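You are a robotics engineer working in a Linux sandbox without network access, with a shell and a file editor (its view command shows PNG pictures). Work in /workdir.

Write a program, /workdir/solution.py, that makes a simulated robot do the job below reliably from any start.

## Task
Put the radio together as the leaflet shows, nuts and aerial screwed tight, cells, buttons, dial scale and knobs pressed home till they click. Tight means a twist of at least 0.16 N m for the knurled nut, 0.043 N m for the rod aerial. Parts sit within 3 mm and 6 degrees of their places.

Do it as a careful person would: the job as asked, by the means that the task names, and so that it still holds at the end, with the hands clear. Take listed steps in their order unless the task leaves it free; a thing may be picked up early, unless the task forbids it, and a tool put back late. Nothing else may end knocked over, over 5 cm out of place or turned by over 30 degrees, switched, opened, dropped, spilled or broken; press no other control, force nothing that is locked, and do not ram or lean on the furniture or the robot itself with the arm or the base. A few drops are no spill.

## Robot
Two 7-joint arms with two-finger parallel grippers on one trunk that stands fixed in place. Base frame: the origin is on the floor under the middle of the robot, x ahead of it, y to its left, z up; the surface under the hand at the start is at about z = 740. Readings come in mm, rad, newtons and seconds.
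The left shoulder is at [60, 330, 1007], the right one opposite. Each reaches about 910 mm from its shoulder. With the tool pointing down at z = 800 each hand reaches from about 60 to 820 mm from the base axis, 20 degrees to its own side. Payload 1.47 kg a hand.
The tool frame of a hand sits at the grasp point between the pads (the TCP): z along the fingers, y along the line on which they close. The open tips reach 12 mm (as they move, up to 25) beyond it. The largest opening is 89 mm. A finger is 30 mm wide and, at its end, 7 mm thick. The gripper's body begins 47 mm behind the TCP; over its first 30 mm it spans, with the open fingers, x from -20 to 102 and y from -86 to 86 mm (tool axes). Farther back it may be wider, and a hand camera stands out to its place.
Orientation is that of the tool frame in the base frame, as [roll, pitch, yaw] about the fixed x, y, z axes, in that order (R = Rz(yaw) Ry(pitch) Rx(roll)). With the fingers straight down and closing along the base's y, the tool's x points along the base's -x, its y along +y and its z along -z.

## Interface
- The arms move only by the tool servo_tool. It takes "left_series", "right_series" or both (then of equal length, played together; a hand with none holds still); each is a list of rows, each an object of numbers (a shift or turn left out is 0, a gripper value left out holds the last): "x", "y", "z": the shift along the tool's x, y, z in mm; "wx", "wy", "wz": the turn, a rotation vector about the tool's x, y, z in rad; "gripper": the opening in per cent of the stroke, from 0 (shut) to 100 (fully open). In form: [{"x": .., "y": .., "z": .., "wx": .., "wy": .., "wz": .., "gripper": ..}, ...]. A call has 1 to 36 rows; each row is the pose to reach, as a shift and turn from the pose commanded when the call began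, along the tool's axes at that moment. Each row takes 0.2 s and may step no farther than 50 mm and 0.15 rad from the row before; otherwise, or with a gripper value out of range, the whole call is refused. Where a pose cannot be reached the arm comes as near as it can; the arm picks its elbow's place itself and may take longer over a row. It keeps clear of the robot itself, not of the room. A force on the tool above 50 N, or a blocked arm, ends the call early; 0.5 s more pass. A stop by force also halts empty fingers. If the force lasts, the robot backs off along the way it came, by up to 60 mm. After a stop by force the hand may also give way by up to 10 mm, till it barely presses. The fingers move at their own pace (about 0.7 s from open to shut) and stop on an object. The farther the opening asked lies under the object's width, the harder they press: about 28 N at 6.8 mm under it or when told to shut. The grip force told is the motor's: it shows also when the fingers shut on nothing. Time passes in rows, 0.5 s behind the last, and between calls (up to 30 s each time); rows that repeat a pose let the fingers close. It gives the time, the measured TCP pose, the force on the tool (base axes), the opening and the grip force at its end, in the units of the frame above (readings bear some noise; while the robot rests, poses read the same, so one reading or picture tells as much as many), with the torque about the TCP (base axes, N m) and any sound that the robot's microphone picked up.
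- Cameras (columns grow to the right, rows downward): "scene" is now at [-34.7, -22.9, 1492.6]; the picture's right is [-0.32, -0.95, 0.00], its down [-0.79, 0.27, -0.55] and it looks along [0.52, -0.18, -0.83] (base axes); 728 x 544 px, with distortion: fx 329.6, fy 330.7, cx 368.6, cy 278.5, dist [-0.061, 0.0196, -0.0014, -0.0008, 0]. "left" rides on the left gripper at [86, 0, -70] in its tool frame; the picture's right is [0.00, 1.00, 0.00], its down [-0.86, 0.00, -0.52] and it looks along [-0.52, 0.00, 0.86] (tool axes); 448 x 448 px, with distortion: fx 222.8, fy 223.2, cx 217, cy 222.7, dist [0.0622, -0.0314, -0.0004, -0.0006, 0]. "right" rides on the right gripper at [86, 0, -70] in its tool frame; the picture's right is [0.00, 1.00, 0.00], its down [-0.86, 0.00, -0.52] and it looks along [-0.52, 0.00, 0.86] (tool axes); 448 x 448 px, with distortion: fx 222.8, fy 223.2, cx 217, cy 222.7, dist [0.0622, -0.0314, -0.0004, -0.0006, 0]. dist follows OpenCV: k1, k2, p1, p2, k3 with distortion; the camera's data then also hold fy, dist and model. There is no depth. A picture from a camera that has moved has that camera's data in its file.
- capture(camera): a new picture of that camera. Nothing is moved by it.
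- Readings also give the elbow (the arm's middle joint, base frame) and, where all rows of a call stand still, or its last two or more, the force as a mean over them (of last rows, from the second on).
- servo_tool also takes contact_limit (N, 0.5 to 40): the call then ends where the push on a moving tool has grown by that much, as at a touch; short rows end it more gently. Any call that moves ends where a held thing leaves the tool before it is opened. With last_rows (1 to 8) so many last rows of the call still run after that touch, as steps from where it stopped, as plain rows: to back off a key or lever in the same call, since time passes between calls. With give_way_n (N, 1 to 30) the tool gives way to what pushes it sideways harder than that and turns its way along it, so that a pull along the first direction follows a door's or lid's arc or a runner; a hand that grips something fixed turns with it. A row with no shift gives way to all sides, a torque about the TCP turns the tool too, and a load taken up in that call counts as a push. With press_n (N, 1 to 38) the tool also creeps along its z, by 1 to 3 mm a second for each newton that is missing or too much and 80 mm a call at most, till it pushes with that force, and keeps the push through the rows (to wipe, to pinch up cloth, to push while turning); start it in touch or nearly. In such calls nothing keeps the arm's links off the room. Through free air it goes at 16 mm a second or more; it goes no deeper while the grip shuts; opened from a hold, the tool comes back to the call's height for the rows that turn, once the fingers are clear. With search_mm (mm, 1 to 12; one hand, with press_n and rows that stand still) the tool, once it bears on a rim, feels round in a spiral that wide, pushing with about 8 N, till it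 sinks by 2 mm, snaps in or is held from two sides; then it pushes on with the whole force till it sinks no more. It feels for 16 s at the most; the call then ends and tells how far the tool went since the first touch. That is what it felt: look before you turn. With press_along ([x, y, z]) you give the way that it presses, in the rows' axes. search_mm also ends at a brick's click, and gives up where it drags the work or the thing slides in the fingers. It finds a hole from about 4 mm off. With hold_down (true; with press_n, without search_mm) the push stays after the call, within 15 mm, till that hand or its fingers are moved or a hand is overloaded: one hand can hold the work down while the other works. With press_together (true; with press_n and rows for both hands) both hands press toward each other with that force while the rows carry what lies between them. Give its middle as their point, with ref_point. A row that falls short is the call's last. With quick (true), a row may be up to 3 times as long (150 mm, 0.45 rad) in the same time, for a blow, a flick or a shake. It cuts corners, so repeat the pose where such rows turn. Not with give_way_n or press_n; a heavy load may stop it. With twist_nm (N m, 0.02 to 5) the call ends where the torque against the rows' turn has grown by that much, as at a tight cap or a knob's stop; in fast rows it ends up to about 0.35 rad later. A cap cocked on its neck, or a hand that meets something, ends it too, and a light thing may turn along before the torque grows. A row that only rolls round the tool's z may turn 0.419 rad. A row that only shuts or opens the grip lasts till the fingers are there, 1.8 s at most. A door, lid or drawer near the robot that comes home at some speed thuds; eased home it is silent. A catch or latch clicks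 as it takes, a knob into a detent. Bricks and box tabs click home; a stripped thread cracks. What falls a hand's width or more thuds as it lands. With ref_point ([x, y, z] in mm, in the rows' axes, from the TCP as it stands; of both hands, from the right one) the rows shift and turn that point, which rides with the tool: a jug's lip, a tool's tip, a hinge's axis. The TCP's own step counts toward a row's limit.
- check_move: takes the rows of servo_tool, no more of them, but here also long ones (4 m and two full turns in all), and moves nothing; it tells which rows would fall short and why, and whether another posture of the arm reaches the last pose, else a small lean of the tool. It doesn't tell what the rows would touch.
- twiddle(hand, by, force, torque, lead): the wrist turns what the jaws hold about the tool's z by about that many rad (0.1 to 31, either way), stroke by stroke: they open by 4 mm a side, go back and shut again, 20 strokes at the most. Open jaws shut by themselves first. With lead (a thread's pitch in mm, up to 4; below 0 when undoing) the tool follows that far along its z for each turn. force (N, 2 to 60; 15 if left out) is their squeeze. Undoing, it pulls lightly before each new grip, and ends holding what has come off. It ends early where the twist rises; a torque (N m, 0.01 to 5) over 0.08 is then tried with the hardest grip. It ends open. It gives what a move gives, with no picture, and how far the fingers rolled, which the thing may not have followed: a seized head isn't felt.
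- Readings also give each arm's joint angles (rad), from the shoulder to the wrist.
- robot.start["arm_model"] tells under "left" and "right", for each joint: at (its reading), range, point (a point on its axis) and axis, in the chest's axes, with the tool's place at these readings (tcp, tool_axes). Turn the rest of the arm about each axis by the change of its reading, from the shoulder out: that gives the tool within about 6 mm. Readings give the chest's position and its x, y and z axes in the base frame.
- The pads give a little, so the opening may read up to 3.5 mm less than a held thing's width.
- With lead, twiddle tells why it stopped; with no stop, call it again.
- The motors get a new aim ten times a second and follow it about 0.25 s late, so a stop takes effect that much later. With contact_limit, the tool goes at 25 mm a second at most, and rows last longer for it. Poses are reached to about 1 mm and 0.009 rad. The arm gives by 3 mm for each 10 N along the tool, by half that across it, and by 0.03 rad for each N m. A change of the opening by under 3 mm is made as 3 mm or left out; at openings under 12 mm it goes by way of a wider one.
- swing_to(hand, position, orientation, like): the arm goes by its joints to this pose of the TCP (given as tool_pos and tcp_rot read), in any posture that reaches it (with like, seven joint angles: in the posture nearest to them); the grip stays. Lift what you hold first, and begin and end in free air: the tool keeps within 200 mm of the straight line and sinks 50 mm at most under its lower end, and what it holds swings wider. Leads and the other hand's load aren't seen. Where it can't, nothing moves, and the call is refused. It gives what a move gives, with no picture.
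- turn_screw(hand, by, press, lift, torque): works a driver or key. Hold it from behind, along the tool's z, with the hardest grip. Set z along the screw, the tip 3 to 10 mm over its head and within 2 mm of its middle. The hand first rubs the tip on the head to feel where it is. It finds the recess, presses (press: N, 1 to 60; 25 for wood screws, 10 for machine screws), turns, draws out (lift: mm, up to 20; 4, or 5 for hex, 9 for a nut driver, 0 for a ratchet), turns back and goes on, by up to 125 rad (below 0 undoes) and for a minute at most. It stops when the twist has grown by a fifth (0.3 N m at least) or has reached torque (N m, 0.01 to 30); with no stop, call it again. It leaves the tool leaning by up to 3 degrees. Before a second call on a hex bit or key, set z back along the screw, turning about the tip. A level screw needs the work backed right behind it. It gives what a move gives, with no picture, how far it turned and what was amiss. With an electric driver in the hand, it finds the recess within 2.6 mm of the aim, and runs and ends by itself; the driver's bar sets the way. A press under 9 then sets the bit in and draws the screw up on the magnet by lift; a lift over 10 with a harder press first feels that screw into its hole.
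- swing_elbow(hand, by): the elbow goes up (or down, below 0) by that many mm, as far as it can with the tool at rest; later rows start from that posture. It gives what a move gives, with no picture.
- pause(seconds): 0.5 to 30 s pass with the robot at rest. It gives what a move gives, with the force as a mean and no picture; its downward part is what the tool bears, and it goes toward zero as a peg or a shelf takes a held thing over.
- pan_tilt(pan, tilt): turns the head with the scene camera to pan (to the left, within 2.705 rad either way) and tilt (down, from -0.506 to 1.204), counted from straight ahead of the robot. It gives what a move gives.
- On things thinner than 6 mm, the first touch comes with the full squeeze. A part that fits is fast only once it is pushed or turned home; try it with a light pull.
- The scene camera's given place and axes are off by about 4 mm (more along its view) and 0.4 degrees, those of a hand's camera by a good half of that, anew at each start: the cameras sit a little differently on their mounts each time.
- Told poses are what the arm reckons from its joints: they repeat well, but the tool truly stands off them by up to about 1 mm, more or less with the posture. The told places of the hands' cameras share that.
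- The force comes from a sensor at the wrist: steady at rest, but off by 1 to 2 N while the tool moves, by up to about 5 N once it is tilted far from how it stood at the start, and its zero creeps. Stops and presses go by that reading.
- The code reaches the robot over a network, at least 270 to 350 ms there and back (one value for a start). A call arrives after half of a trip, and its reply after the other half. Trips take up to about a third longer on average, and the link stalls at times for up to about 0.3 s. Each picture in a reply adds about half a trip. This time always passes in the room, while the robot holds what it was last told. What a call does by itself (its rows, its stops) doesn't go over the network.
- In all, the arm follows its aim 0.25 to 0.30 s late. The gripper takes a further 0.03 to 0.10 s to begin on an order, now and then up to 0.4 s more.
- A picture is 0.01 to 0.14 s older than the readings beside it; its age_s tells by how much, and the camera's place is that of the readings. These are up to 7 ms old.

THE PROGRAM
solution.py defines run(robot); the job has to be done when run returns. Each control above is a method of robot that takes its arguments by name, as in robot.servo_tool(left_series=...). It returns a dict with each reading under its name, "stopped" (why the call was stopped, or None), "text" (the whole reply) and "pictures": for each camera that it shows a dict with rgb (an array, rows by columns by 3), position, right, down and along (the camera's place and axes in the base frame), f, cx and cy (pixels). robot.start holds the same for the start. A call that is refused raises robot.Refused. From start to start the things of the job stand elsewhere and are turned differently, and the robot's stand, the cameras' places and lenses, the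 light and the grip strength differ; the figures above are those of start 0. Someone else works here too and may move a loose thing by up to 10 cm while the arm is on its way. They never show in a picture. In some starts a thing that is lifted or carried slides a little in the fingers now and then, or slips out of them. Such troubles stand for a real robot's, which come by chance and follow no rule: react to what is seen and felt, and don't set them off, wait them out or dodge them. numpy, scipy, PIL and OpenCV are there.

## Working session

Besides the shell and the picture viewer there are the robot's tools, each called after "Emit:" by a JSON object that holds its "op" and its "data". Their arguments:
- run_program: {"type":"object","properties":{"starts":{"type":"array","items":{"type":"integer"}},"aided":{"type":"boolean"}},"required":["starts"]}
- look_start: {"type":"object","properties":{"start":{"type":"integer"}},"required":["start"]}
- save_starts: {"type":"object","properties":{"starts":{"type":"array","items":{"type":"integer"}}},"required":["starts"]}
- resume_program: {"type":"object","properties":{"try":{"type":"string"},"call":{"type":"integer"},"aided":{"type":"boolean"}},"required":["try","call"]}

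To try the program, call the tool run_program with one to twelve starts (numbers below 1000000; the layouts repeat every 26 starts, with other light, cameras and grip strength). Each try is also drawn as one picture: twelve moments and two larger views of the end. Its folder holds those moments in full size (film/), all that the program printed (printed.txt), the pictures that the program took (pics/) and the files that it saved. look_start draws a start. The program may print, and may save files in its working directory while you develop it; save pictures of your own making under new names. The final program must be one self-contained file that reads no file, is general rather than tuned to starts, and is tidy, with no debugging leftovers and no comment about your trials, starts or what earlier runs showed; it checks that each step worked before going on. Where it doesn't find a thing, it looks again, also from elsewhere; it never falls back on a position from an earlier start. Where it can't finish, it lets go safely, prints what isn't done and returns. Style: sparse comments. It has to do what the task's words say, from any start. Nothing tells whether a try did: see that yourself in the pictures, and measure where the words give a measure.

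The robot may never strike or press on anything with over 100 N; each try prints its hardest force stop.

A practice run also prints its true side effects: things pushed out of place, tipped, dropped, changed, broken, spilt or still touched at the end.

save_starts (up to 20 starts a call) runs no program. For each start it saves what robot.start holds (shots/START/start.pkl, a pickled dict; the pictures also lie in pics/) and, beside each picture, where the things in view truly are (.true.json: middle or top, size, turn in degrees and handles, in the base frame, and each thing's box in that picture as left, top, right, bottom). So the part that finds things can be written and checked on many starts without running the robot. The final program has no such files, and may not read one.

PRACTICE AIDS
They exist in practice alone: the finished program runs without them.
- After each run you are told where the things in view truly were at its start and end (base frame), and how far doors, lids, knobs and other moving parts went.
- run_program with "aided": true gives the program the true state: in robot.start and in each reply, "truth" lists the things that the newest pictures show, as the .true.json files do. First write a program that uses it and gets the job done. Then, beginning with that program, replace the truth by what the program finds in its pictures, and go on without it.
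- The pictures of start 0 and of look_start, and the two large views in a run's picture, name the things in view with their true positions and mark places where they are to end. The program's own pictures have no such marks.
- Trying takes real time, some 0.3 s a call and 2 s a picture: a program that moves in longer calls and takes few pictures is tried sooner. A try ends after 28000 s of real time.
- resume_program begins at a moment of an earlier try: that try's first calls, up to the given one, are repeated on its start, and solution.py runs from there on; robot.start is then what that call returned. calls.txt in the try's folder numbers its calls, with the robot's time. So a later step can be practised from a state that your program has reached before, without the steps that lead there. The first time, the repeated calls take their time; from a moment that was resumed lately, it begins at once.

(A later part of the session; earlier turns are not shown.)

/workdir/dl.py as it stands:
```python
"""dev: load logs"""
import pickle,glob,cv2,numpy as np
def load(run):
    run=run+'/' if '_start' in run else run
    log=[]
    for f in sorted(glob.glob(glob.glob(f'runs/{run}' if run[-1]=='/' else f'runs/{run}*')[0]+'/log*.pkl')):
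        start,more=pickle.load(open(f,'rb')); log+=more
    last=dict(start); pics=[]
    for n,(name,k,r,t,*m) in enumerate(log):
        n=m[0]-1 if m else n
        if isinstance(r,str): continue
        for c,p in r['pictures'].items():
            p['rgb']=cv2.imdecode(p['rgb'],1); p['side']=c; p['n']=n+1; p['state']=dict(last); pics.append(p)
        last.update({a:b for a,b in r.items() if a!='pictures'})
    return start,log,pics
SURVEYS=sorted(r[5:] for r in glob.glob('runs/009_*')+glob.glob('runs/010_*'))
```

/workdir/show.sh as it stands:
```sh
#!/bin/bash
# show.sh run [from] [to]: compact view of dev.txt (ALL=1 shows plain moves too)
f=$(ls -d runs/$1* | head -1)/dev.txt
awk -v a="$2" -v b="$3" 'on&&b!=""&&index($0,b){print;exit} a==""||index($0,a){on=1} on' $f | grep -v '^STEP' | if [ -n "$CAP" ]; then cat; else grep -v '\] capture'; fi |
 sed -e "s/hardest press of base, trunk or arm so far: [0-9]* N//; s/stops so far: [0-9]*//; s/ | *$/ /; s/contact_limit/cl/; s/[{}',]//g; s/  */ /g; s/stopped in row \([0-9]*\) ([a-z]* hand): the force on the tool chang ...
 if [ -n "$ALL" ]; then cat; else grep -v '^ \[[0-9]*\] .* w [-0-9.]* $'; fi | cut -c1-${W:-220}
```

```bash
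cd /workdir && cat src/80_steps.py src/90_job.py
```

```text
# ---------------------------------------------------------------- the leaflet

def spins(axis, count):
    return [turn(axis, 360 * k / count) for k in range(count)]


def holding(tip, width, azimuths=(0, 180), pitches=(0,)):
    """Tool poses in a part's frame that put the fingertips at a point."""
    return [tool_pose(tip, a, p) @ pose((0, 0, -fingertip(width))) for a in azimuths for p in pitches]


SYMMETRY = {'transformer': [A @ B for A in spins(Z, 2) for B in (np.eye(4), pose(21.8 * Z) @ turn(X, 180))],
            'handle': spins(Z, 2), 'speaker': spins(Z, 4), 'cell': spins(X, 36),
            'rod': [A @ B for A in spins(Z, 2) for B in spins(X, 36)], **{kind: spins(Z, 24) for kind in ROUND}}
DIAMETERS = {'red button': 16, 'yellow button': 16, 'blue button': 16, 'volume knob': 22, 'tuning knob': 28}
# Parts that are large enough for both hands at once: lying the wrong way, they are turned in the air.
PASSED = ('speaker', *BOARDS, 'handle', 'dial scale', 'aerial')

# Where a part can be pinched to move it about: the middle, the closing axis, the width and how deep the tips may go.
PINCHES = {
    'transformer': [((0, 0, 13), Y, 13, 7), ((0, 0, 13), X, 24, 7)],
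    'speaker': [((0, 0, 17), turn(Z, a)[:3, 0], 26.2, 3.7) for a in (0, 22, 45, 67)] + [((0, -19, 1.3), X, 58, 7)],
    'amplifier': [((0, 0, z), X, 44, 7) for z in (14, 30, 52)] + [((0, 0, 35), Z, 70, 7)],
    'tuner': [((0, 0, z), X, 56, 7) for z in (12, 24, 44)] + [((0, 0, 30), Z, 60, 7)],
    'cell': [((0, 0, 0), Y, 25.2, 7), ((0, 0, 0), X, 49.6, 7)], 'rod': [((0, 0, 0), Y, 12.8, 2.4), ((39, 0, 0), Y, 10, 2.4)],
    'cabinet': [((x, s * 44.15, 80), Y, 3.7, 10) for s in SIDES for x in (0, -30, 30)] + [((s * 87.15, 0, 78), X, 3.7, 12) for s in SIDES],
    'panel': [((0, -28, 15.5), Y, 23.3, 5), ((0, -28, 15.5), X, 73.3, 5)],
    'handle': [((0, 0, 34), Y, 15.6, 7), ((68, 0, 2), Y, 16.2, 7), ((70, 0, 2), Z, 4, 6.5)],
    'nut': [((0, 0, 8.5), Y, 22, 5)], 'dial scale': [((0, 0, 1.75), X, 68, 3), ((0, 0, 1.75), Y, 18, 3)], 'aerial': [((0, 0, 27), Y, 9, 6)],
    **{kind: [((0, 0, 7), Y, width, 5.5)] for kind, width in DIAMETERS.items()}}


class Step:
    """A part's place on the chassis or the panel, how it is held on the way there and how it is made fast.

    The part first meets the radio at the height 'entry' over its seat; the hand lets go 'short' of the seat.
    A part that hides the radio from the camera is first held 'back' by so much."""

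    def __init__(self, kind, base, seat, width, holds, entry, finish='set', short=0, turns=(np.eye(4),), play=5, back=0):
        self.kind, self.base, self.seat, self.width, self.holds = kind, base, seat, width, holds
        self.entry, self.finish, self.short, self.turns, self.play, self.back = entry, finish, short, turns, play, back
        self.thing, self.turned, self.urged, self.done = None, 0, False, False


def leaflet_steps():
    speaker = pose((-38, -35.35, 40)) @ turn(X, -90)
    cap = lambda kind, x, y, z, entry: Step(kind, 'panel', pose((x, y, z)), DIAMETERS[kind], holding((0, 3 * np.sign(y), 5), DIAMETERS[kind], (90, 270)), entry, 'press', 3, play=3.5)
    return [
        Step('transformer', 'chassis', pose((-42, 1, 11)), 13, holding((-4, 0, 14.5), 13, (0,)), 4, play=4),
        Step('speaker', 'chassis', speaker, 58, [inv(speaker) @ T for T in holding((-38, -34, 46), 58, (90, 270))], 31),
        Step('amplifier', 'chassis', pose((38, -3, 11)), 1.6, holding((0, 0, 54), 1.6), 26.5, play=7),
        Step('tuner', 'chassis', pose((40, -28, 11)), 1.6, holding((0, 0, 44), 1.6), 26.5, play=6),
        *(Step('cell', 'chassis', pose((x, 25, 23.6)), 25.2, holding((-x / 10, 0, -3), 25.2, {-53: (0,), 0: (0, 180), 53: (180,)}[x], (0, -9)), 51, 'press', 10, [turn(X, -14)], 4) for x in CELL_XS),
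        Step('rod', 'chassis', pose((0, 25, 56.6)), 12.8, holding((0, 0, -2.4), 12.8), 9),
        Step('cabinet', 'chassis', pose((0, 0, 6)), 3.7, [T for s in SIDES for T in holding((0, s * 44.15, 72), 3.7, pitches=(0, 15, 30))], 107),
        Step('panel', 'chassis', pose((0, 0, 88.8)), 23.3, holding((0, -28, 10.7), 23.3), 19, back=75),
        Step('handle', 'panel', pose((0, 0, 9.2)), 15.6, holding((0, 0, 28), 15.6), 15),
        *(Step('nut', 'panel', pose((x, 0, 12.9)), 22, holding((0, 0, 5.5), 22, (0,)), 11.3, 'screw', 6, spins(Z, 12)) for x in STUD_XS),
        *(cap(kind, x, 29, 10.2, 6.3) for kind, x in zip(CAPS, STEM_XS)),
        Step('dial scale', 'panel', pose((0, -28, 19.3)), 68, holding((0, 0, -0.5), 68, (90, 270)), 4, 'press', 2.5),
        cap('volume knob', -60, -28, 10, 10), cap('tuning knob', 60, -28, 10, 10),
        Step('aerial', 'panel', pose((44, 29, 11.3)), 9, holding((0, 0, 50), 9, (0,)), 7.7, 'screw', 5, spins(Z, 12))]


def leaning(tool):
    """Degrees by which a tool's fingers are off the plumb line."""
    return np.arccos(np.clip(-tool[2, 2], -1, 1)) / DEG


def grounded(thing, R):
    """The pose with these axes that puts a part's middle over the origin and its lowest point level with it."""
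    return pose(-R @ thing.shape.middle * (1, 1, 0) - Z * (thing.shape.corners @ R[2]).min(), R)


def ways_down(thing, grip):
    """The ways to set a held part down, best upright, each with its cost, the part's pose when let go and its pose at rest."""
    tool, ways = inv(grip), []
    y, tips = tool[:3, 1], apply(tool, box(-15.2, 15.2, -9, 9, 20, 24.5))
    for up, lean in itertools.product(UPS[thing.kind], (0, -10, 10, -20, 20, -32, 32)):
        if abs(up @ y) < 0.45 and (abs(lean) <= 20 or thing.kind in CAPS and up is Z):
            rest = align(up, Z)
            R = align(rest @ rot(y * lean * DEG) @ unit(up - y * (up @ y)), Z) @ rest
            if -30 <= np.arctan2(R[2] @ tool[:3, 0], -R[2] @ tool[:3, 2]) / DEG <= 60:
                T = grounded(thing, R)
                drop = max(0, -apply(T, tips)[:, 2].min() + 0.5)
                cost = (1 - up[2]) * (0.2 if thing.kind in PASSED else 6) + abs(lean) / 15 + drop / 1.5
                ways.append((cost, shifted(T, Z * drop), grounded(thing, rest)))
    return sorted(ways, key=lambda way: way[0])


def loose_offers(thing):
    """Ways to pick a part up as it lies, with the fingers' low corner just over the ground or, for a thin part, on it."""
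    offers, ground = [], lowest(thing)
    for S, (middle, axis, width, depth), sign in itertools.product(SYMMETRY.get(thing.kind, [np.eye(4)]), PINCHES[thing.kind], SIDES):
        part = thing.pose @ S
        middle, y = apply(part, middle), sign * part[:3, :3] @ axis
        if abs(y[2]) > 0.45 or sign < 0 and thing.kind in ROUND or thing.kind in ROLLERS and axis is X and part[2, 2] < 0.99:
            continue
        down, thin = unit(y * y[2] - Z), middle[2] < ground + 3
        for (degrees, shift), reach in itertools.product([(0, 0), (0, 9), (0, -9)] + ([] if thin else [(20, 0), (35, 0), (50, 0), (-12, 0), (-25, 0)]), {depth, 2.4}):
            R, pitch = np.c_[np.cross(y, down), y, down] @ rot(Y * degrees * DEG), abs(degrees) * DEG
            height = middle[2] - ground - (-1.3 if thin else 1.4) - abs(y[2]) * (width / 2 + 7)
            inside = min(reach, height / (np.cos(pitch) + np.sin(pitch)))
            aside = np.sign(degrees) * max(0, 15.2 - (height - inside * np.cos(pitch)) / np.sin(pitch)) if pitch else shift
            tool = pose(middle, R) @ pose((aside, 0, inside - fingertip(width)))
            ways = ways_down(thing, inv(tool) @ part) if inside > 0.5 else []
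            if ways:
                lever = np.linalg.norm((middle - thing.middle)[:2])
                offers.append((ways[0][0] + pitch + abs(shift) / 12 + 3 * abs(y[2]) + max(0, 4 - inside) / 2 + (depth - reach) / 10 + lever / 25, tool, part, width))
    return offers


def meetings(step, seatings, grip, width):
    """The ways in which the right hand can join the left on a part: the cost, the hold and the part's symmetric turn."""
    left = apply(inv(grip), np.r_[WRIST.face, fingers(round(width + 16)).face[::2], fingers(round(width)).face[::2]])
    right = WRIST, fingers(round(step.width)), fingers(round(step.width + 18))
    return [(cost, hold, S) for cost, hold in seatings for S in SYMMETRY.get(step.kind, [np.eye(4)])[::1 + 2 * (step.kind in ROUND)]
            if all(shape.distance(apply(inv(S @ hold), left)).min() > 4 for shape in right)]


# ---------------------------------------------------------------- the job

SURVEY = {'right': [((460, -160, 990), 0), ((530, -160, 970), 31), ((680, -400, 970), 31), ((460, -400, 990), 0), ((460, -640, 990), 0), ((550, -640, 970), 31),
                    ((620, -520, 980), 5), ((620, -260, 980), 5)],
          'left': [((460, 200, 990), 0), ((570, 200, 970), 31), ((680, -20, 970), 31), ((460, -20, 990), 0)]}
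ASIDES = ((-75, 0, -25), (-70, 0, -70), (0, 70, -40), (0, -70, -40), (-50, 0, -110), (0, 0, -60))
FLANKS = ((-45, 85, -10), (-45, -85, -10), (-45, 60, -50), (-45, -60, -50), (0, 70, -40), (0, -70, -40))
PROBES = ((0, 0), (1.2, 0), (-1.2, 0), (0, 1), (0, -1), (2.4, 0), (-2.4, 0), (1.2, 1.2), (-1.2, -1.2), (1.2, -1.2), (-1.2, 1.2))
TELLING = ('speaker', 'cabinet', 'panel', 'handle', 'dial scale')
LEEWAY = {'speaker': 6, 'amplifier': 9, 'tuner': 9, 'handle': 6, 'dial scale': 2, 'nut': 2.5, 'volume knob': 3.5, 'tuning knob': 3.5}
THREADS = {'nut': (1.0, 0.16), 'aerial': (0.8, 0.043)}
PRESS_SPOTS = {'speaker': (-38, -34), 'cabinet': (0, -44), 'panel': (0, -28)}
ATTEMPTS = 12
HEIGHTS = {'chassis': TABLE, 'panel': TABLE + 88.8}


class Job:
    def __init__(self, robot):
        self.robot, self.world, self.steps = robot, World(), leaflet_steps()
        self.left, self.right = Hand(robot, 'left', self.world), Hand(robot, 'right', self.world)
        self.left.other, self.right.other = self.hands = self.right, self.left

    # ---- looking

    def overview(self):
        views = []
        for hand in self.hands:
            sway = RANDOM.uniform(-1, 1, 3) * (0, 90, 0) * (self.world.doubt > 0)
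            targets = [tool_pose(point + sway, 0, pitch) for point, pitch in SURVEY[hand.side]]
            views += [hand.look(T) for T, strain in zip(targets, hand.solve(targets)[1]) if np.isfinite(strain)]
        return views

    def survey(self):
        world = self.world
        for attempt in range(3):
            world.doubt = attempt
            views = self.overview()
            world.measure_table(views)
            world.discover(world.things[:len(LARGE)], views)
            if len(world.besides()) == len(LARGE):
                break
        for kind in FLAT:
            if world.first(kind).pose is None:
                raise Trouble(f'the {kind} is nowhere to be seen')
        marks = [thing for thing in world.besides() if thing.kind in ('chassis', 'cabinet', 'panel', 'tray')]
        for thing in marks:
            thing.pose = levelled(thing.pose)
        for hand in self.hands:
            fit(marks, [view for view in views if view.arm is hand], (), (4, 3, 2, 1.5, 1.2), (3, 3, 0.01, 1e-4, 1e-4, 0.03), True)
            print(hand.side, step_between(np.eye(4), hand.mount) * [1, 1, 1, 1e3, 1e3, 1e3])  # dev
        settle(world.first('leaflet'), views, marks)
        world.discover(world.things[len(LARGE):], views)
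        for kind, home in HOMES.items():
            if world.first(kind).pose is None:
                world.first(kind).pose = world.first('tray').pose @ home
        print('survey', ' | '.join(f'{t.kind} {t.quality:.2f} ' + ('' if t.pose is None else str(t.middle.round().astype(int).tolist())) for t in world.things))  # dev

    def calibrate(self):
        """Finds how the right camera sits on its mount, from all round the chassis."""
        chassis = self.world.first('chassis')
        *_, views = self.right.look_round(chassis.middle - 30 * Z, 215, 4, [chassis], (0,))
        ways = [settle(Thing('chassis', chassis.pose @ S), views, self.world.besides(chassis)) for S in spins(Z, 2)]
        print('ways', [round(way.quality, 2) for way in ways])  # dev
        chassis.pose = max(ways, key=lambda way: way.quality).pose
        fit([chassis], views, self.world.besides(chassis), (5, 4, 3, 2, 1.5, 1.5, 1.2, 1.2), (4, 4, 0.01, 1e-4, 1e-4, 0.03), True, 0.25)
        print('calibrate', len(views), step_between(np.eye(4), self.right.mount) * [1, 1, 1, 1e3, 1e3, 1e3], chassis.pose[:3, 3], heading(chassis.pose[:3, 0]))  # dev
        chassis.mounted, chassis.quality = True, GOOD

    def locate(self, thing, views, radius=40, point=None):
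        """Whether the pictures show the thing within a radius of where it was, if need be on top of the radio."""
        before, point = thing.pose, thing.middle if point is None else point
        decks = [deck for deck, _ in self.world.decks(thing.kind) if deck.kind != 'tray']
        near = [deck for deck in decks if np.linalg.norm((deck.middle - point)[:2]) < radius + deck.shape.radius]
        best = 0
        for bare in ([[], near] if near else [[]])[::-1 if self.world.ground(point, thing.kind) > ALOFT else 1]:
            if best < 0.6:
                for view in views:
                    view.cover(self.world.besides(thing), bare)
                found, thing.pose = thing.pose, before
                if self.world.find(thing, views, around(point, radius + thing.shape.radius), max(GOOD, best + 0.03), 0.7):
                    best = thing.quality
                    print('  locate', thing.kind, True, round(thing.quality, 2), thing.middle, 'moved', thing.middle - point, 'tilt', round(leaning(thing.pose @ pose(R=DOWN)), 1), 'BARE' * bool(bare))  # dev
                else:
                    thing.pose = found
        best or print('  locate', thing.kind, False)  # dev
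        return best > 0

    def hand_at(self, point):
        return self.right if point[1] < 0 else self.left

    def look_near(self, thing, point, radius=150, sure=0.62):
        """Whether the thing is seen near a point: surely from one side, or else from several."""
        point = np.r_[point[:2], self.world.ground(point, thing.kind) + 10]
        return any(self.locate(thing, views, radius, point) and (len(views) > 1 or thing.quality >= sure)
                   for views in self.hand_at(point).look_round(point, 260, 3, self.world.besides()))

    def shake_out(self, hand, thing):
        """Opens a hand just over the table; returns whether the thing had lodged behind its shut fingers."""
        _, spot = self.free_spots(thing, {hand, self.right})[0]
        low = tool_pose(spot + Z * (fingertip(0) + 4))
        print('  shake out')  # dev
        hand.go(shifted(low, 25 * Z))
        hand.touch(low, 3)
        for opening in (20, 40):
            hand.let_go(opening)
        hand.glide(shifted(low, 50 * Z))
        return self.look_near(thing, spot)

    def hunt(self, thing, afresh=False):
        """Looks for a thing near where it was, then in the hands, then all over the table, then round the large things."""
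        last = [] if afresh or thing.pose is None else [thing.middle]
        if any(self.look_near(thing, point) for point in last):
< truncated lines 233-446 >
... left.grip, left.width)
        options = [(cost + strain, T, hold, S) for T, strain in zip(givers, left.solve(givers)[1]) if np.isfinite(strain)
                   for cost, hold, S in ways if leaning(T @ left.grip @ S @ hold) < 105]
        takers = [T @ left.grip @ S @ hold for _, T, hold, S in options]
        costs = [option[0] for option in options] + sum(right.solve([T @ pose(offset) for T in takers])[1] for offset in ((0, 0, 0), (-40, 0, -100))) / 2 if options else []
        if not np.isfinite(costs).any():
            raise Trouble(f'the hands cannot pass the {thing.kind} between them')
        _, giver, hold, S = options[np.argmin(costs)]
        print('  meet', costs.min(), giver[:3, 3], giver[:3, 2], giver[:3, 0], takers[np.argmin(costs)][:3, [2, 0]].T.ravel())  # dev
        right.rest()
        left.go(giver)
        thing.pose, left.grip = thing.pose @ S, left.grip @ S
        right.open_to(step.width + 18)
        views, over = self.look_over(right, thing, thing.pose @ hold, -(thing.pose @ hold)[:3, 2])
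        left.check_load(left.call('pause', seconds=0.5))
        before = thing.pose
        fit([thing], views, left.body(), (10, 8, 6, 5, 4, 3, 2, 1.5, 1.2), (4, 4, 4, 0.05, 0.05, 0.05))
        print('  passed', step_between(before, thing.pose) * [1, 1, 1, 1e3, 1e3, 1e3])  # dev
        if thing.kind in BOARDS:
            thing.pose = board_way(thing, views, thing.pose)
            if gap(thing.pose, before)[1] > 90:
                left.grip = inv(left.tool) @ thing.pose
                right.rest()
                raise Trouble(f'the {thing.kind} is held at the wrong end')
        taken = Hold(0, right, thing.pose @ hold, thing.pose, step.width, step.width + 18)
        right.glide(taken.tool @ pose((12 - over) * Z))
        try:
            if right.touch(taken.tool, 5) > 2.5:
                raise Trouble(f'the right hand met something on the way to the {thing.kind}')
            right.close_on(thing, taken)
        except Trouble:
            right.open_to(taken.opening)
            right.glide(taken.tool @ pose(-over * Z))
            right.rest()
            raise
        left.let_go(left.width + 16)
        left.glide(left.aim @ pose(-60 * Z))
        left.rest()
        thing.pose = right.tool @ right.grip

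    def take(self, step):
        """Gets the step's part into the right hand."""
        thing, seatings = step.thing, self.seatings(step)
        if not seatings:
            raise Trouble(f'the place of the {thing.kind} is out of reach')
        for _ in range(6):
            if thing.pose is None:
                self.hunt(thing)
            if thing.kind == 'cabinet' and thing.pose[2, 2] > 0.9:
                self.check_front(thing)
            hand = self.grasp(thing, lambda near: self.first_hold(step, thing.pose, seatings, near))
            if hand:
                hand.lift()
                return self.hand_over(step, seatings) if hand is self.left else None
            if not self.fetch(step):
                self.dig_out(step)
        raise Trouble(f'the {thing.kind} cannot be held as its place asks')

    # ---- putting in

    def place(self, step):
        """Lowers the held part into its place, trying beside the aim where it stops short; returns whether it is surely down."""
        hand, thing, base = self.right, step.thing, self.world.first(step.base)
        seats = [step.seat @ S for S in step.turns]
        seat = seats[np.argmin(hand.solve([base.pose @ T @ inv(hand.grip) for T in seats])[1])]

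        def target(height):
            return base.pose @ pose(Z * height) @ seat @ inv(hand.grip)

        high = max(step.entry + 22, TABLE + 128 - apply(base.pose @ seat, thing.shape.corners)[:, 2].min())
        hand.go(target(high) @ pose(-step.back * X))
        view = hand.look()
        self.sight_load(hand, view)
        self.sight_radio(base, [view])
        hand.go(target(high - 5))
        over, weight = step.entry + 6, hand.force[2]
        if (short := hand.touch(target(over), 4)) > 2:
            if short > 9:
                raise Trouble(f'the {thing.kind} met something over its place')
            over += short + 6
            hand.glide(target(over))
        for count, (dx, dy) in enumerate(PROBES):
            view = hand.look()
            self.sight_load(hand, view)
            if not step.back:
                self.sight_radio(base, [view])
            hand.creep(shifted(target(over - 3), hand.aim[:3, :3] @ (dx, dy, 0)))
            print('  at entry', dx, dy, step_between(target(over - 3), hand.tool) @ np.kron(np.eye(2), base.pose[:3, :3]) * [1, 1, 1, 1e3, 1e3, 1e3])  # dev
            short = hand.touch(shifted(hand.aim, Z * (step.short + 1.5 - over)), 5, 2) - 1.5
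            print('  down', round(short, 1), step_between(target(step.short), hand.tool) @ np.kron(np.eye(2), base.pose[:3, :3]) * [1, 1, 1, 1e3, 1e3, 1e3], hand.force)  # dev
            if short < max(LEEWAY.get(thing.kind, 1.5), 0.35 * count):
                return short < 1.5
            stopped = hand.aim
            hand.glide(shifted(stopped, 3 * Z))
            if hand.force[2] < weight - 1.8 and short + step.short < step.entry:
                print('  jammed')  # dev
                hand.glide(stopped)
                return False
            hand.glide(shifted(stopped, Z * max(4, over - step.short - short)), step=5)
        raise Trouble(f'the {thing.kind} does not go in')

    def check_front(self, thing):
        """Looks at one of the cabinet's long sides to tell its front from its back."""
        for target, sight in self.right.viewpoints(thing.middle, 220, (-15, 50), [thing]):
            if abs(sight @ thing.pose[:3, 1]) > 0.42:
                views = [self.right.look(target)]
                if self.locate(thing, views, 120) and facing(thing, views) > 0.03:
                    return
        raise Trouble(f'the front of the {thing.kind} cannot be made out')

    def release(self, step):
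        hand = self.right
        hand.let_go(step.width + step.play)
        self.mount(step)
        way = upward(hand.aim) if step.kind != 'cell' else Z
        hand.glide(shifted(hand.aim, way * 8), shifted(hand.aim, way * max(30, TABLE + 150 - hand.aim[2, 3])), step=20)

    def mount(self, step):
        step.thing.pose, step.thing.mounted = self.world.first(step.base).pose @ step.seat, True

    def insert(self, step):
        """Puts the held part in and makes it fast; returns whether it is home."""
        clicks, down = self.right.clicks, self.place(step)
        step.turned, step.urged = 0, False
        home = self.screw(step) if step.finish == 'screw' else down if step.finish == 'set' else self.right.clicks > clicks
        self.release(step)
        if not home and step.finish != 'screw':
            home = self.press(step)
        return home and (step.finish != 'set' or self.inspect(step))

    def urge(self, step):
        """Makes a part fast that already stands in its place; returns whether it is home."""
        step.urged = True
        if step.finish != 'screw':
            self.mount(step)
            return self.press(step)
        seatings = self.seatings(step)
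        if not self.grasp(step.thing, lambda near: self.first_hold(step, step.thing.pose, seatings, near) if self.in_place(step) else None):
            return False
        home = self.screw(step)
        self.release(step)
        return home

    def in_place(self, step):
        """Whether the part, as last seen, is in its place or stands right over it."""
        if step.thing.pose is None or step.thing is self.right.held:
            return False
        seat = self.world.first(step.base).pose @ step.seat
        misses = [step_between(seat, step.thing.pose @ S) for S in SYMMETRY.get(step.kind, [np.eye(4)])]
        return any(np.linalg.norm(miss[:2]) < 3.5 and miss[2] < step.entry + 2 and np.linalg.norm(miss[3:]) < 0.2 for miss in misses)

    def fit_part(self, step):
        there = self.in_place(step)
        try:
            if there and not step.urged:
                home = self.urge(step)
            else:
                if self.right.held is not step.thing:
                    self.take(step)
                home = self.insert(step)
        except Stuck:
            home = there
        if not home:
            raise Trouble(f'the {step.kind} is not home')
        self.mount(step)
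        if step.kind == 'cabinet':
            self.world.close_up()

    def screw(self, step):
        """Runs the held part down its thread and tightens it; returns whether it took the twist."""
        hand, (lead, twist) = self.right, THREADS[step.kind]
        hand.held, stops = None, 0
        for _ in range(6):
            reply = hand.call('twiddle', hand='right', by=30, lead=lead, torque=twist)
            step.turned, stops = step.turned + abs(reply['fingers rolled']), stops + bool(reply['stopped'])
            if reply['stopped'] and (hand.width < step.width / 2 or step.turned > 28 or stops > 2):
                break
        rest = np.median([hand.call('pause', seconds=0.5)['right_wrist_torque'][2] for _ in range(3)])
        hand.servo([hand.aim] * 3, 0)
        if hand.width < step.width / 2 or step.turned < 20:
            return False
        # Bearing down keeps the radio from turning along.
        for _ in range(12):
            felt = hand.bear_down([hand.aim @ turn(Z, angle) for angle in (0, 1.5, 3)], 9)['right_wrist_torque'][2] - rest
            print('  twist', round(felt, 3), round(step.turned, 1))  # dev
            if tight := felt > 1.2 * twist + 0.01:
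                break
        hand.ease_off()
        return tight

    def press(self, step):
        """Presses on a part with shut fingers, harder and harder where it has to click; returns whether it went home."""
        hand, thing, base, clicks = self.right, step.thing, self.world.first(step.base), self.right.clicks
        hand.open_to(0)
        corners = apply(step.seat, thing.shape.corners)
        spot = np.r_[PRESS_SPOTS.get(step.kind, step.seat[:2, 3] * (0.9 if step.kind == 'cell' else 1, 1)), corners[:, 2].max()]
        targets = [base.pose @ T for T in holding(spot, 0, (0, 90, 180, 270))]
        costs = [gap(T, hand.tool)[1] / 90 - min(hand.clearance([T], ignore=[thing]), 4) for T in targets] + hand.solve(targets)[1]
        costs += hand.solve([shifted(T, 80 * Z) for T in targets])[1]
        target = targets[np.argmin(costs)]
        above = shifted(target, Z * max(25, step.entry + 8, TABLE + 150 - target[2, 3]))
        hand.go(above)
        short = hand.touch(shifted(target, -2 * Z), 4) - 2
        print('  pressing from', short)  # dev
        for force in (16, 23, 30, 38) if step.finish == 'press' else (8,):
            if hand.clicks == clicks and -1.9 < short < step.entry:
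                hand.bear_down([hand.aim] * 3, force)
                print('  pressed', force, hand.tool[2, 3] - target[2, 3], hand.force)  # dev
        home = hand.clicks > clicks if step.finish == 'press' else hand.tool[2, 3] < target[2, 3] + 2.5
        hand.ease_off()
        hand.glide(shifted(hand.aim, 8 * Z), above)
        return home

    def inspect(self, step):
        """Whether the part is seen in its place, from where the hand is or else from another side; a board shows only its faces."""
        hand, thing, base = self.right, step.thing, self.world.first(step.base)
        board = thing.kind in BOARDS
        sides = (T for T, sight in hand.viewpoints(thing.middle + 15 * Z, 170, (-15, 0, 50), [thing]) if not board or abs(sight @ base.pose[:3, 1]) > 0.42)
        for target in itertools.islice(itertools.chain([] if board else [None], sides), 3):
            view = hand.look(target)
            self.sight_radio(base, [view])
            seen = Thing(thing.kind, thing.pose)
            quality = fit([seen], [view], self.world.besides(thing), (3, 2, 1.5, 1.2), (0.3, 0.3, 0.1, 0.01, 0.01, 0.005), sway=0.02)[0]
            view.cover([])  # dev
            print('  inspect', round(quality, 2), round(colour_fit(seen, [view])[0], 1), step_between(step.seat, inv(base.pose) @ seen.pose) * [1, 1, 1, 1e3, 1e3, 1e3])  # dev
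            if quality > 0.3:
                return True
        return False

    # ---- the whole job

    def recover(self, step, attempt):
        """Gets back to a state from which a step can be tried again."""
        step.thing.mounted = False
        for hand in self.hands:
            if hand.held and (hand is self.left or hand.askew or hand.held is not step.thing or attempt % 2 == 0):
                hand.go(shifted(hand.aim, Z * max(10, TABLE + 180 - hand.aim[2, 3])))
                self.set_down(hand)
        base = self.world.first('panel' if self.world.first('panel').mounted else 'chassis')
        if not base.quality:
            *_, views = self.right.look_round(base.middle, 300, 2, self.world.besides())
            self.sight_radio(base, views)
        if base.kind == step.base:
            step.thing.seat = base.pose @ step.seat
        if not self.right.held:
            self.hunt(step.thing, attempt % 4 == 0)

    def persist(self, action, step):
        self.world.failures.clear()
        for attempt in range(ATTEMPTS):
            self.world.doubt = min(attempt / 2, 2)
            try:
                if attempt:
                    self.recover(step, attempt)
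                return action(step)
            except Trouble as trouble:
                print(f'{step.kind}: {trouble}')
        raise Trouble(f'the {step.kind} could not be fitted')

    def assign(self):
        """Gives each step a part of its kind, those near the chassis first."""
        chassis = self.world.first('chassis')
        things = sorted(self.world.things, key=lambda thing: np.inf if thing.pose is None else np.linalg.norm(thing.middle - chassis.middle))
        for step in self.steps:
            step.thing = next(thing for thing in things if thing.kind == step.kind)
            things.remove(step.thing)

    def prepare(self):
        self.survey()
        self.calibrate()
        self.assign()
        for step in self.steps:
            if step.base == 'panel' or step.kind == 'panel':
                self.persist(self.make_room, step)

    def do(self, step):
        self.persist(self.fit_part, step)
        step.done = True

    def withdraw(self):
        """Puts down what the hands still hold and takes them out of the way."""
        for hand in self.hands:
            try:
                if hand.held:
                    self.set_down(hand)
                hand.rest()
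            except Trouble as trouble:
                print(trouble)


def run(robot):
    job = Job(robot)
    try:
        job.prepare()
        for step in job.steps:
            job.do(step)
    except Trouble as trouble:
        print(trouble)
    job.withdraw()
    missing = [step.kind for step in job.steps if not step.done]
    print('Not done: ' + ', '.join(missing) if missing else 'The radio is put together.')
```

```bash
cd /workdir && sed -n 96,322p src/90_job.py
```

```text
    def shake_out(self, hand, thing):
        """Opens a hand just over the table; returns whether the thing had lodged behind its shut fingers."""
        _, spot = self.free_spots(thing, {hand, self.right})[0]
        low = tool_pose(spot + Z * (fingertip(0) + 4))
        print('  shake out')  # dev
        hand.go(shifted(low, 25 * Z))
        hand.touch(low, 3)
        for opening in (20, 40):
            hand.let_go(opening)
        hand.glide(shifted(low, 50 * Z))
        return self.look_near(thing, spot)

    def hunt(self, thing, afresh=False):
        """Looks for a thing near where it was, then in the hands, then all over the table, then round the large things."""
        last = [] if afresh or thing.pose is None else [thing.middle]
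        if any(self.look_near(thing, point) for point in last):
            return
        if thing.kind in CAPS and any(self.shake_out(hand, thing) for hand in self.hands if hand.width < 1):
            return
        self.world.discover([thing], self.overview())
        if thing.pose is not None and (thing.quality > GOOD or self.look_near(thing, thing.middle)):
            return
        if any(self.look_near(thing, other.middle, 220) for other in self.world.besides(thing) if other.kind in ('chassis', 'cabinet', 'tray')):
            return
        if not any(self.look_near(thing, point, sure=GOOD) for point in last):
            thing.pose = None
            raise Trouble(f'the {thing.kind} is nowhere to be seen')

    def sight_radio(self, base, views):
        """Fits the chassis or the panel, and moves all that is mounted along with it."""
        before, others, height = base.pose, self.world.besides(base), HEIGHTS[base.kind]

        def attempt(T):
            for _ in range(3):
                self.world.move_radio(base, levelled(T, height))
                seen = Thing(base.kind, base.pose, base.shape)
                quality = fit([seen], views, others, (5, 4, 3, 2, 1.5, 1.2), (3, 3, 0.3, 0.003, 0.003, 0.03), sway=0.05)[0]
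                T = seen.pose
                if np.abs(apply(T, base.shape.corners) - apply(base.pose, base.shape.corners)).max() < 2:
                    break
            return quality, T

        quality, T = attempt(before)
        for count, reach, swivel, enough in ((5, 8, 0.08, max(0.42, 0.8 * base.quality)), (24, 60, 0.5, 0.42 * (not base.quality))):
            if quality < enough:
                for view in views:
                    view.cover([thing for thing in others if not thing.mounted])
                spread = np.array([reach, reach, 0, 0, 0, swivel])
                starts = climb(base.shape, scatter(np.tile(levelled(before, height), (count, 1, 1)), base.shape, spread), views, 0.7 * spread, 10, 30, 500)
                quality, T = max([(quality + 0.02, T), *map(attempt, starts)], key=lambda find: find[0])
                print('  radio searched', round(quality, 2))  # dev
        base.quality = quality * (quality > 0.33)
        self.world.move_radio(base, T if base.quality else before)
        print('  radio', round(quality, 2), (step_between(before, base.pose) * [1, 1, 1, 1e3, 1e3, 1e3])[[0, 1, 2, 5]])  # dev
        if not base.quality:
            raise Trouble('the radio is not where it was')

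    def sight_load(self, hand, view):
        """Measures how the part sits in the fingers: as it was taken, slid down or, where its shape can tell, any other way."""
        thing, others, y = hand.held, self.world.besides(hand.held), view.tool[:3, 1]
        sight, down = thing.middle - view.pose[:3, 3], -upward(view.tool)

        def attempt(T, along, freedom, windows=(3, 2, 1.5, 1.2)):
            seen = Thing(thing.kind, T)
            return fit([seen], [view], others, windows, freedom, sway=0.02, axes=np.c_[np.cross(y, along), y, along])[0], seen.pose

        quality, T = attempt(thing.pose, unit(sight - y * (sight @ y)), (0.15, 0.15, 0.02, 0.002, 0.001, 0.002))
        note = f'kept {quality:.2f}'  # dev
        if thing.kind not in BOARDS:
            slid, U = max((attempt(shifted(thing.pose, down * by), down, (0.03, 0.15, 2, 0.002, 0.001, 0.002)) for by in (2.5, 5, 8, 11)), key=lambda find: find[0])
            if slid > quality + 0.1 and gap(U, thing.pose)[0] > 2.2:
                quality, T = slid, U
                note += f' SLID {quality:.2f}'  # dev
            free, U = attempt(T, down, (2, 0.3, 3, 0.01, 0.1, 0.01), (8, 6, 5, 4, 3, 2, 1.5, 1.2))
            shift = np.linalg.norm(apply(U - T, thing.shape.middle))
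            if free > quality + min(0.04 + 0.05 * shift + (thing.kind not in TELLING), 0.3):
                quality, T = free, U
                note += f' free {quality:.2f}'  # dev
        print('  load', note, step_between(hand.grip @ pose(thing.shape.middle), inv(view.tool) @ T @ pose(thing.shape.middle)) * [1, 1, 1, 1e3, 1e3, 1e3])  # dev
        if thing.kind in ('cabinet', 'panel') and quality < GOOD and self.world.doubt < 1:
            hand.askew = True
            raise Trouble(f'the {thing.kind} does not sit in the fingers as it should')
        thing.pose, hand.grip = T, inv(view.tool) @ T

    # ---- picking up

    def seatings(self, step):
        """For each of a step's holds that the right hand can use at the radio: its cost and the best turn of the part."""
        base, options = self.world.first('chassis').pose @ pose(Z * (HEIGHTS[step.base] - TABLE)), list(itertools.product(step.holds, step.turns))
        cost = sum(self.right.solve([base @ pose(Z * height) @ step.seat @ S @ hold for hold, S in options])[1] for height in (0, step.entry + 60)) / 2
        cost = cost.reshape(len(step.holds), -1)
        radio = [thing for thing in self.world.things if thing.mounted or thing is step.thing]
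        room = [self.right.clearance([base @ step.seat @ step.turns[row.argmin()] @ hold], step.width, radio, 5) for hold, row in zip(step.holds, cost)]
        return [(row.min() + leaning(step.seat @ hold) / 15 + 5 - max(free, -5), hold) for hold, row, free in zip(step.holds, cost, room) if np.isfinite(row.min())]

    def first_hold(self, step, T, seatings, near=None):
        """The best hold on a part lying at T from which it gets to its seat without being put down, or None."""
        parts = [T @ S for S in SYMMETRY.get(step.kind, [np.eye(4)])]
        offers = [(cost + leaning(part @ hold) / 15, part @ hold, part, step.width) for cost, hold in seatings for part in parts if leaning(part @ hold) < 40]
        if offers or step.kind not in PASSED:
            return self.right.best_hold(offers, near)
        return self.left.best_hold(loose_offers(Thing(step.kind, T)), near, functools.partial(meetings, step, seatings))

    def look_over(self, hand, thing, tool, way):
        """Pictures of a thing from the side and from where the fingers come at it, and how far off that is."""
        over = max(40, ((apply(thing.pose, thing.shape.corners) - apply(tool, Z * 24)) @ way).max() + 22)
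        hover = shifted(tool, way * over) @ pose((-5, 0, -8))
        edge_on = thing.kind in BOARDS and abs(tool[:3, 1] @ thing.pose[:3, 1]) > 0.7
        asides = [hover @ pose(offset) for offset in (FLANKS if edge_on else ASIDES)]
        asides = [T for T, strain in zip(asides, hand.solve(asides)[1]) if np.isfinite(strain) and hand.clearance([T]) > 12]
        return [hand.look(T) for T in (*asides[:1 + edge_on], hover)], over

    def grasp(self, thing, plan):
        """Closes on the thing with the hold that the plan gives once it has been seen from close by; returns the hand, or None if there is no hold."""
        hold, still = plan(None), False
        for _ in range(5):
            if hold is None:
                return None
            hand, tool, before = hold.hand, hold.tool, thing.middle
            hand.open_to(max(hold.opening, 30))
            views, over = self.look_over(hand, thing, tool, upward(tool))
            if not self.locate(thing, views) and not still:
                if not self.locate(thing, views[-1:], 120):
                    self.hunt(thing)
                hold, still = plan(None), np.linalg.norm(thing.middle - before) < 5
                continue
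            hold, still = plan(tool), False
            if hold and hold.hand is hand and max(gap(hold.tool, tool)) < 25:
                break
        else:
            raise Trouble(f'the {thing.kind} does not stay in sight')
        above = shifted(hold.tool, upward(hold.tool) * (over - 12))
        try:
            hand.approach(above, hold.opening)
            if hand.leant or hand.touch(hold.tool, 5) > 2.5 + 1.5 * self.world.doubt ** 2:
                raise Trouble(f'the {hand.side} hand met something over the {thing.kind}')
            hand.close_on(thing, hold)
        except Trouble:
            self.world.failures.append(hold.tool)
            hand.open_to(hold.opening)
            hand.glide(above)
            raise
        return hand

    def loose_hold(self, thing, near=None, ignore=()):
        offers = loose_offers(thing)
        return min(filter(None, (hand.best_hold(offers, near, None, ignore) for hand in self.hands)), key=lambda hold: hold.cost, default=None)

    def fetch(self, step, ignore=()):
        """Carries a part that cannot be taken as it lies to a free spot where it can; returns whether a hand got at it."""
        thing = step.thing
        print('  fetch', thing.kind, len(ignore) * 'ANYHOW')  # dev
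        hand = self.grasp(thing, lambda near: self.loose_hold(thing, near, ignore))
        if hand:
            hand.lift()
            self.set_down(hand)
        return bool(hand)

    def dig_out(self, step):
        """For a part that offers no hold: looks closer, moves a neighbour away or feels for it among the tray's racks."""
        thing = step.thing
        *_, views = self.hand_at(thing.middle).look_round(thing.middle, 160 + thing.shape.radius, 3, [thing])
        if self.locate(thing, views) and self.fetch(step):
            return
        steps = [step for step in self.steps if step.thing in self.world.besides(thing) and not step.thing.mounted]
        gaps = [step.thing.shape.distance(apply(inv(step.thing.pose) @ thing.pose, thing.shape.corners)).min() for step in steps]
        if not any(self.fetch(steps[k]) for k in np.argsort(gaps) if gaps[k] < 25 + 15 * self.world.doubt) and not self.fetch(step, [self.world.first('tray')]):
            raise Trouble(f'no hand can get at the {thing.kind}')

    def make_room(self, step):
        """Moves a part out of the way early where the finished radio would box it in."""
        chassis, thing = self.world.first('chassis'), step.thing
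        if thing.pose is None or chassis.shape.distance(apply(inv(chassis.pose), [thing.middle]))[0] > 120 + thing.shape.radius:
            return
        now = self.loose_hold(thing)
        chassis.shape = shape_of('radio')
        later = self.loose_hold(thing)
        chassis.shape = shape_of('chassis')
        print('  room', thing.kind, now and round(now.cost, 1), later and round(later.cost, 1))  # dev
        if now and (not later or later.cost > now.cost + 2.5):
            self.fetch(step)

    def free_spots(self, thing, hands):
        """Places on the table with their costs, roomy ones that the hands reach well first."""
        spots = np.array([(x, y, TABLE) for x in range(270, 710, 30) for y in range(-780, 300, 30)], float)
        cost = np.maximum(70 + thing.shape.radius - self.world.room(spots, thing), 0) / 15 + np.linalg.norm(spots[:, :2] - (400, -150), axis=1) / 300
        for hand in hands:
            cost += np.minimum(hand.solve([tool_pose(spot + 40 * Z) for spot in spots])[1], 20)
        return [(cost[k], spots[k]) for k in np.argsort(cost)]

    def set_down(self, hand):
        """Puts the held part on the table, if it can be so that the next grip takes it to its place."""
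        thing = hand.held
        step = next(step for step in self.steps if step.thing is thing)
        seatings, ways = self.seatings(step), ways_down(thing, hand.grip)
        if not ways:
            return
        _, way, rest = ways[0]
        options = [(cost, pose(spot) @ yaw) for cost, spot in self.free_spots(thing, self.hands if thing.kind in PASSED else {hand, self.right})[:40] for yaw in spins(Z, 12)]
        costs = hand.solve([T @ way @ inv(hand.grip) for _, T in options])[1] + [cost for cost, _ in options]
        if thing.kind in ROLLERS or thing.kind in ROUND and abs(rest[2, 2]) < 0.5:
            # It is not to roll toward the table's near edge.
            costs += [3 * abs((T @ rest)[0, 1]) for _, T in options]
        chosen, held = None, hand.held
        spots = (options[k][1] for k in np.argsort(costs)[:np.isfinite(costs).sum()])
        for spot in itertools.islice((T for T in spots if self.world.room(apply(T @ rest, thing.shape.face[:200]), thing).min() > 12), 40):
            if hand.clearance([shifted(spot @ way @ inv(hand.grip), Z * height) for height in (8, 30)], hand.width + 16, limit=6) > 4:
                chosen = spot if chosen is None else chosen
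                hand.held, thing.pose = None, spot @ rest
                useful = self.first_hold(step, thing.pose, seatings)
                hand.held, thing.pose = held, hand.tool @ hand.grip
                if useful:
                    chosen = spot
                    break
        if chosen is None:
            raise Trouble(f'there is no room to put the {thing.kind} down')
        target = chosen @ way @ inv(hand.grip)
        hand.go(shifted(target, Z * 30))
        hand.glide(shifted(target, Z * 14))
        hand.touch(shifted(target, -1.0 * Z), 2.5, 2)
        hand.let_go(hand.width + 16)
        thing.pose = chosen @ rest
        hand.glide(shifted(hand.aim, Z * (thing.shape.radius + 25)))

    def hand_over(self, step, seatings):
        """The left hand turns the part in the air, and the right one takes it from there."""
```

```bash
cd /workdir && CAP=1 ALL=1 W=150 ./show.sh 040_start63 "[50]" "[90]"; cat ov.py; ls runs/040_start63/pics | head -70 | tr '\n' ' '
```

```text
 [50] 115.3 swing r [588.5 -390.5 907.5] F [-0.3 -0.2 0.0] w 13.2 
 [51] capture right
 load kept 0.60 [0.06 -0.3 0.05 -0.23 0.15 -0.31]
 radio 0.64 [-0.22 -0.16 -0.12 -0.08]
 [52] 117.8 servo r 1 [588.5 -391.5 902.6] F [0.0 -0.1 -0.1] w 13.2 
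 [53] 121.0 servo r 21 cl: 4 [588.5 -391.5 841.9] F [0.1 -0.1 0.0] w 0.0 stopped in row 13 (right hand): the held thing left the tool the measured one
 [54] 122.6 pause r seconds: 0.8 [588.5 -391.5 842.0] F [0.0 0.0 -0.1] w 0.0 
transformer: the transformer has slipped out of the right hand
 [55] 124.2 servo r 3 [593.0 -382.6 934.1] F [-0.1 -0.5 -0.2] w 0.0 
 [56] capture right
 locate transformer True 0.38 [588.49 -386.78 769.29] moved [-1.08 1.47 8.38] tilt 100.7 BARE
 [57] 128.5 swing r [595.2 -391.3 934.0] F [-0.1 -0.4 -0.2] w 0.0 
 [58] capture right
 locate transformer True 0.49 [587.17 -388.89 765.01] moved [-2.39 -0.64 4.09] tilt 17.4 BARE
 [59] 132.4 servo r 1 g31 [595.2 -391.3 933.9] F [0.0 -0.2 0.1] w 30.8 
 [60] 135.4 swing r [517.7 -449.8 899.8] F [0.5 -0.7 -0.3] w 30.8 
 [61] 136.7 servo r 2 [517.9 -449.6 857.1] F [0.9 -0.6 0.1] w 30.8 
 [62] capture right
 [63] 138.6 servo r 2 [517.8 -449.9 899.9] F [0.5 -0.5 0.1] w 30.8 
 [64] 139.9 swing r [562.6 -387.3 899.7] F [1.0 -0.6 0.3] w 30.8 
 tight [7. 7. 7. 5. 3. 3. 2. 2.]
 [65] 141.0 servo r 1 [562.7 -387.3 881.9] F [1.3 -0.8 -0.3] w 30.8 
 [66] 143.6 servo r 9 cl: 6 [562.6 -387.1 837.7] F [0.9 -0.7 0.0] w 30.8 
 [67] capture right
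 locate transformer False
 locate transformer False
 [68] 146.4 servo r 2 [562.0 -387.1 900.4] F [0.7 -0.5 0.3] w 30.8 
 [69] 148.1 swing r [592.7 -385.7 933.9] F [-0.1 0.0 0.1] w 30.8 
 [70] capture right
 locate transformer True 0.43 [587.48 -388.43 765.04] moved [0.3 0.47 4.12] tilt 17.8 BARE
 [71] 152.6 swing r [591.0 -393.9 934.2] F [-0.2 -0.3 0.0] w 30.8 
 [72] capture right
 locate transformer True 0.51 [587.27 -388.37 764.5] moved [0.1 0.52 3.59] tilt 19.1 BARE
 [73] 157.8 swing r [513.4 -447.9 900.0] F [1.2 -0.6 -0.1] w 30.8 
 [74] 159.2 servo r 2 [513.3 -448.0 851.4] F [1.2 -0.9 -0.4] w 30.8 
 [75] capture right
 [76] 161.1 servo r 2 [513.2 -448.2 899.5] F [1.1 -0.7 -0.1] w 30.8 
 [77] 162.6 swing r [560.4 -385.6 899.7] F [1.1 -1.0 0.0] w 30.8 
 tight [7. 7. 7. 4. 3. 1. 1. 1.]
 [78] 163.7 servo r 1 [561.0 -386.1 881.8] F [0.7 -0.9 0.1] w 30.8 
 [79] 166.6 servo r 10 cl: 6 [561.1 -386.4 835.9] F [1.2 -0.8 0.0] w 30.8 
 [80] capture right
 locate transformer False
 tight [1. 2. 1. -1.]
 [81] 168.8 servo r 1 g31 [566.2 -385.9 823.7] F [1.0 -0.5 0.0] w 30.8 
 [82] 170.1 servo r 2 cl: 6 [569.2 -385.2 817.6] F [0.6 -0.8 0.2] w 30.8 
 [83] 172.2 servo r 6 cl: 5 [574.3 -388.7 799.6] F [0.9 -0.5 0.1] w 30.8 TOUCH 6
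 [84] 173.4 servo r 2 cl: 5 [574.1 -388.5 799.4] F [0.9 -0.5 0.7] w 30.8 TOUCH 2
 [85] 174.5 servo r 1 [568.0 -384.6 816.6] F [0.8 -1.0 0.1] w 30.8 
transformer: the right hand met something over the transformer
 [86] 176.2 servo r 3 [567.5 -384.5 900.7] F [1.1 -1.3 0.1] w 30.8 
 [87] 178.3 swing r [593.6 -388.2 933.6] F [0.0 0.0 0.5] w 30.8 
 [88] capture right
 locate transformer False
 [89] 182.7 swing r [587.1 -394.6 934.1] F [0.0 -0.3 0.4] w 30.8 
 [90] capture right
"""ov.py run n[:kinds] ... : overlays of the believed poses (as of the next capture if +) on logged pictures"""
from dz import *
run=sys.argv[1]; ims=[]; size=int(sys.argv[2])
for a in sys.argv[3:]:
    n,*k=a.split(':'); w,arms,vs=replay(run,(int(n),)); v=vs[0]; kinds=k[0].split(',') if k else []
    ths=[t for t in w.besides() if any(t.kind.startswith(x) for x in kinds) and v.shows(t.middle,t.shape.radius)]
    ims.append(label(overlay(v,ths,size if ths else size/448,others=[t for t in w.besides() if t not in ths],whole=not ths,pad=14),n))
sheet(ims)
000_left.json 000_left.png 000_right.json 000_right.png 000_scene.json 000_scene.png 004_right.json 004_right.png 006_right.json 006_right.png 009_right.json 009_right.png 011_right.json 011_right.png 014_right.json 014_right.png 016_right.json 016_right.png 018_right.json 018_right.png 021_right.json 021_right.png 024_left.json 024_left.png 027_left.json 027_left.png 029_left.json 029_left.png 032_left.json 032_left.png 036_right.json 036_right.png 039_right.json 039_right.png 042_right.json 042_right.png 047_right.json 047_right.png 054_right.json 054_right.png 056_right.json 056_right.png 065_right.json 065_right.png 071_right.json 071_right.png 073_right.json 073_right.png 078_right.json 078_right.png 084_right.json 084_right.png 088_right.json 088_right.png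 090_right.json 090_right.png 094_right.json 094_right.png 1000_right.json 1000_right.png 1002_right.json 1002_right.png 1004_right.json 1004_right.png 1006_right.json 1006_right.png 1008_right.json 1008_right.png 100_right.json 100_right.png 
```

```bash
cd /workdir && python3 ov.py 040_start63 448 51 56 58 62 67 72 80 88 90 && cat dz.py
```

```text
"""dev: load the sources and logs"""
import time,json,sys,glob,pickle
for _f in sorted(glob.glob('src/*.py')): exec(compile(open(_f).read(),_f,'exec'))
import dl
from PIL import Image
np.set_printoptions(precision=2,suppress=True,linewidth=200)
class FakeRobot:
    class Refused(Exception): pass
    def __init__(s,start): s.start=start
def views_of(run,sel=None):
    start,log,pics=dl.load(run); r=FakeRobot(start); arms={s:Arm(r,s) for s in ('left','right')}; vs=[]
    for p in pics[:sel]:
        if p['side']=='scene': continue
        a=arms[p['side']]; a.read(p['state']); v=View(a,p); v.n=p['n']; vs.append(v)
    return arms,vs
NAMES={'radio chassis':'chassis','transformer':'transformer','square speaker':'speaker','amplifier board':'amplifier','tuner board':'tuner','ferrite rod':'rod','radio cabinet':'cabinet','control panel':'panel','carrying handle':'handle','radio cell':'cell','knurled nut':'nut','red band button':'red button','yellow band button':'yellow button','blue band button':'blue button'}
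def truth(s):
    out=[]
    for c in ('scene','right','left'):
        for t in json.load(open(f'shots/{s%26}/pics/000_{c}.true.json'))['things']:
            k=(NAMES.get(t['name'],t['name']),tuple(t['centre']),t['yaw'],t['tilt'])
            if k not in out: out.append(k)
    return out
def truth_things(s,flat=True):
    out=[]
    for kind,c,yaw,tilt in truth(s):
        if flat and abs(tilt-(90 if kind=='speaker' else 0))>3.5: continue
        th=Thing(kind); R=turn(Z,yaw); th.pose=pose(c)@R@pose(-th.shape.middle); out.append(th)
    return out
def overlay(v,things,s=3,gain=1.2,pad=8,others=(),whole=False,rotate=False):
    u=[v.project(apply(t.pose,t.shape.edge[v.visible_edges(t.shape,t.pose,[o for o in (*things,*others) if o is not t])])) for t in things]
    u=np.concatenate(u) if u else np.zeros((0,2))
    if whole or not len(u): a,b=np.array([0,0]),np.array([448,400])
    else: a=np.maximum(u.min(0).astype(int)-pad,0); b=np.minimum(u.max(0).astype(int)+pad,448)
    if s>20: s=s/max(b-a)
    im=cv2.resize(v.rgb[a[1]:b[1],a[0]:b[0]],None,fx=s,fy=s,interpolation=cv2.INTER_CUBIC); im=np.clip(im*gain,0,255).astype(np.uint8)
    for q in ((u-a+.5)*s-.5): cv2.circle(im,tuple(np.round(q*16).astype(int).tolist()),int(min(12,4+3*s)),(0,255,255),-1,cv2.LINE_AA,4)
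    return im[::-1,::-1] if rotate else im
def sheet(ims,out='tmp/a.png',width=1800):
    x=y=h=0;W=np.zeros((6000,width,3),np.uint8)
    for im in ims:
        im=im[:,:width]
        if x+im.shape[1]>width: x=0;y+=h+2;h=0
        W[y:y+im.shape[0],x:x+im.shape[1]]=im; x+=im.shape[1]+2;h=max(h,im.shape[0])
    Image.fromarray(W[:y+h]).save(out)
def label(im,text):
    im=np.ascontiguousarray(im); cv2.putText(im,str(text),(2,12),0,.42,(255,0,255),1,cv2.LINE_AA); return im
def replay(run,ns):
    """views with the world and mount as they were when each was taken"""
    start,log,pics=dl.load(run); r=FakeRobot(start); w=World(); arms={s:Hand(r,s,w) for s in('left','right')}; vs=[]
    arms['left'].other,arms['right'].other=arms['right'],arms['left']
    for p in pics:
        a=arms[p['side']]
        if p['n'] in ns or a.cast is None:
            a.read(p['state']); v=View(a,p); v.n=p['n']
            if p['n'] in ns:
                vs.append(v); a.mount=p['mount']
                for t,(k,T,m) in zip(w.things,p['things']): t.pose,t.mounted=T,m
                if w.things[0].pose is not None: w.table=w.things[0].pose[:2,3]+(36,-263)
                if w.things[2].mounted and w.things[2].pose is None: w.things[4].shape=shape_of('case')
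    return w,arms,vs
def restore(run,key):
    start,states=pickle.load(open(f'runs/{run}/states.pkl','rb')); s=states[key]; job=Job(FakeRobot(start)); things=job.world.things; job.world.table=s['table']
    for th,(_,T,m,q) in zip(things,s['things']): th.pose,th.mounted,th.quality=T,m,q
    if job.world.first('cabinet').mounted: job.world.first('chassis').shape=shape_of('case')
    for st,k in zip(job.steps,s['steps']): st.thing=things[k]
    for h in job.hands: h.__dict__.update(s['hands'][h.side]); h.held=None if h.held is None else things[h.held]; h.read(s['last'])
    return job
```

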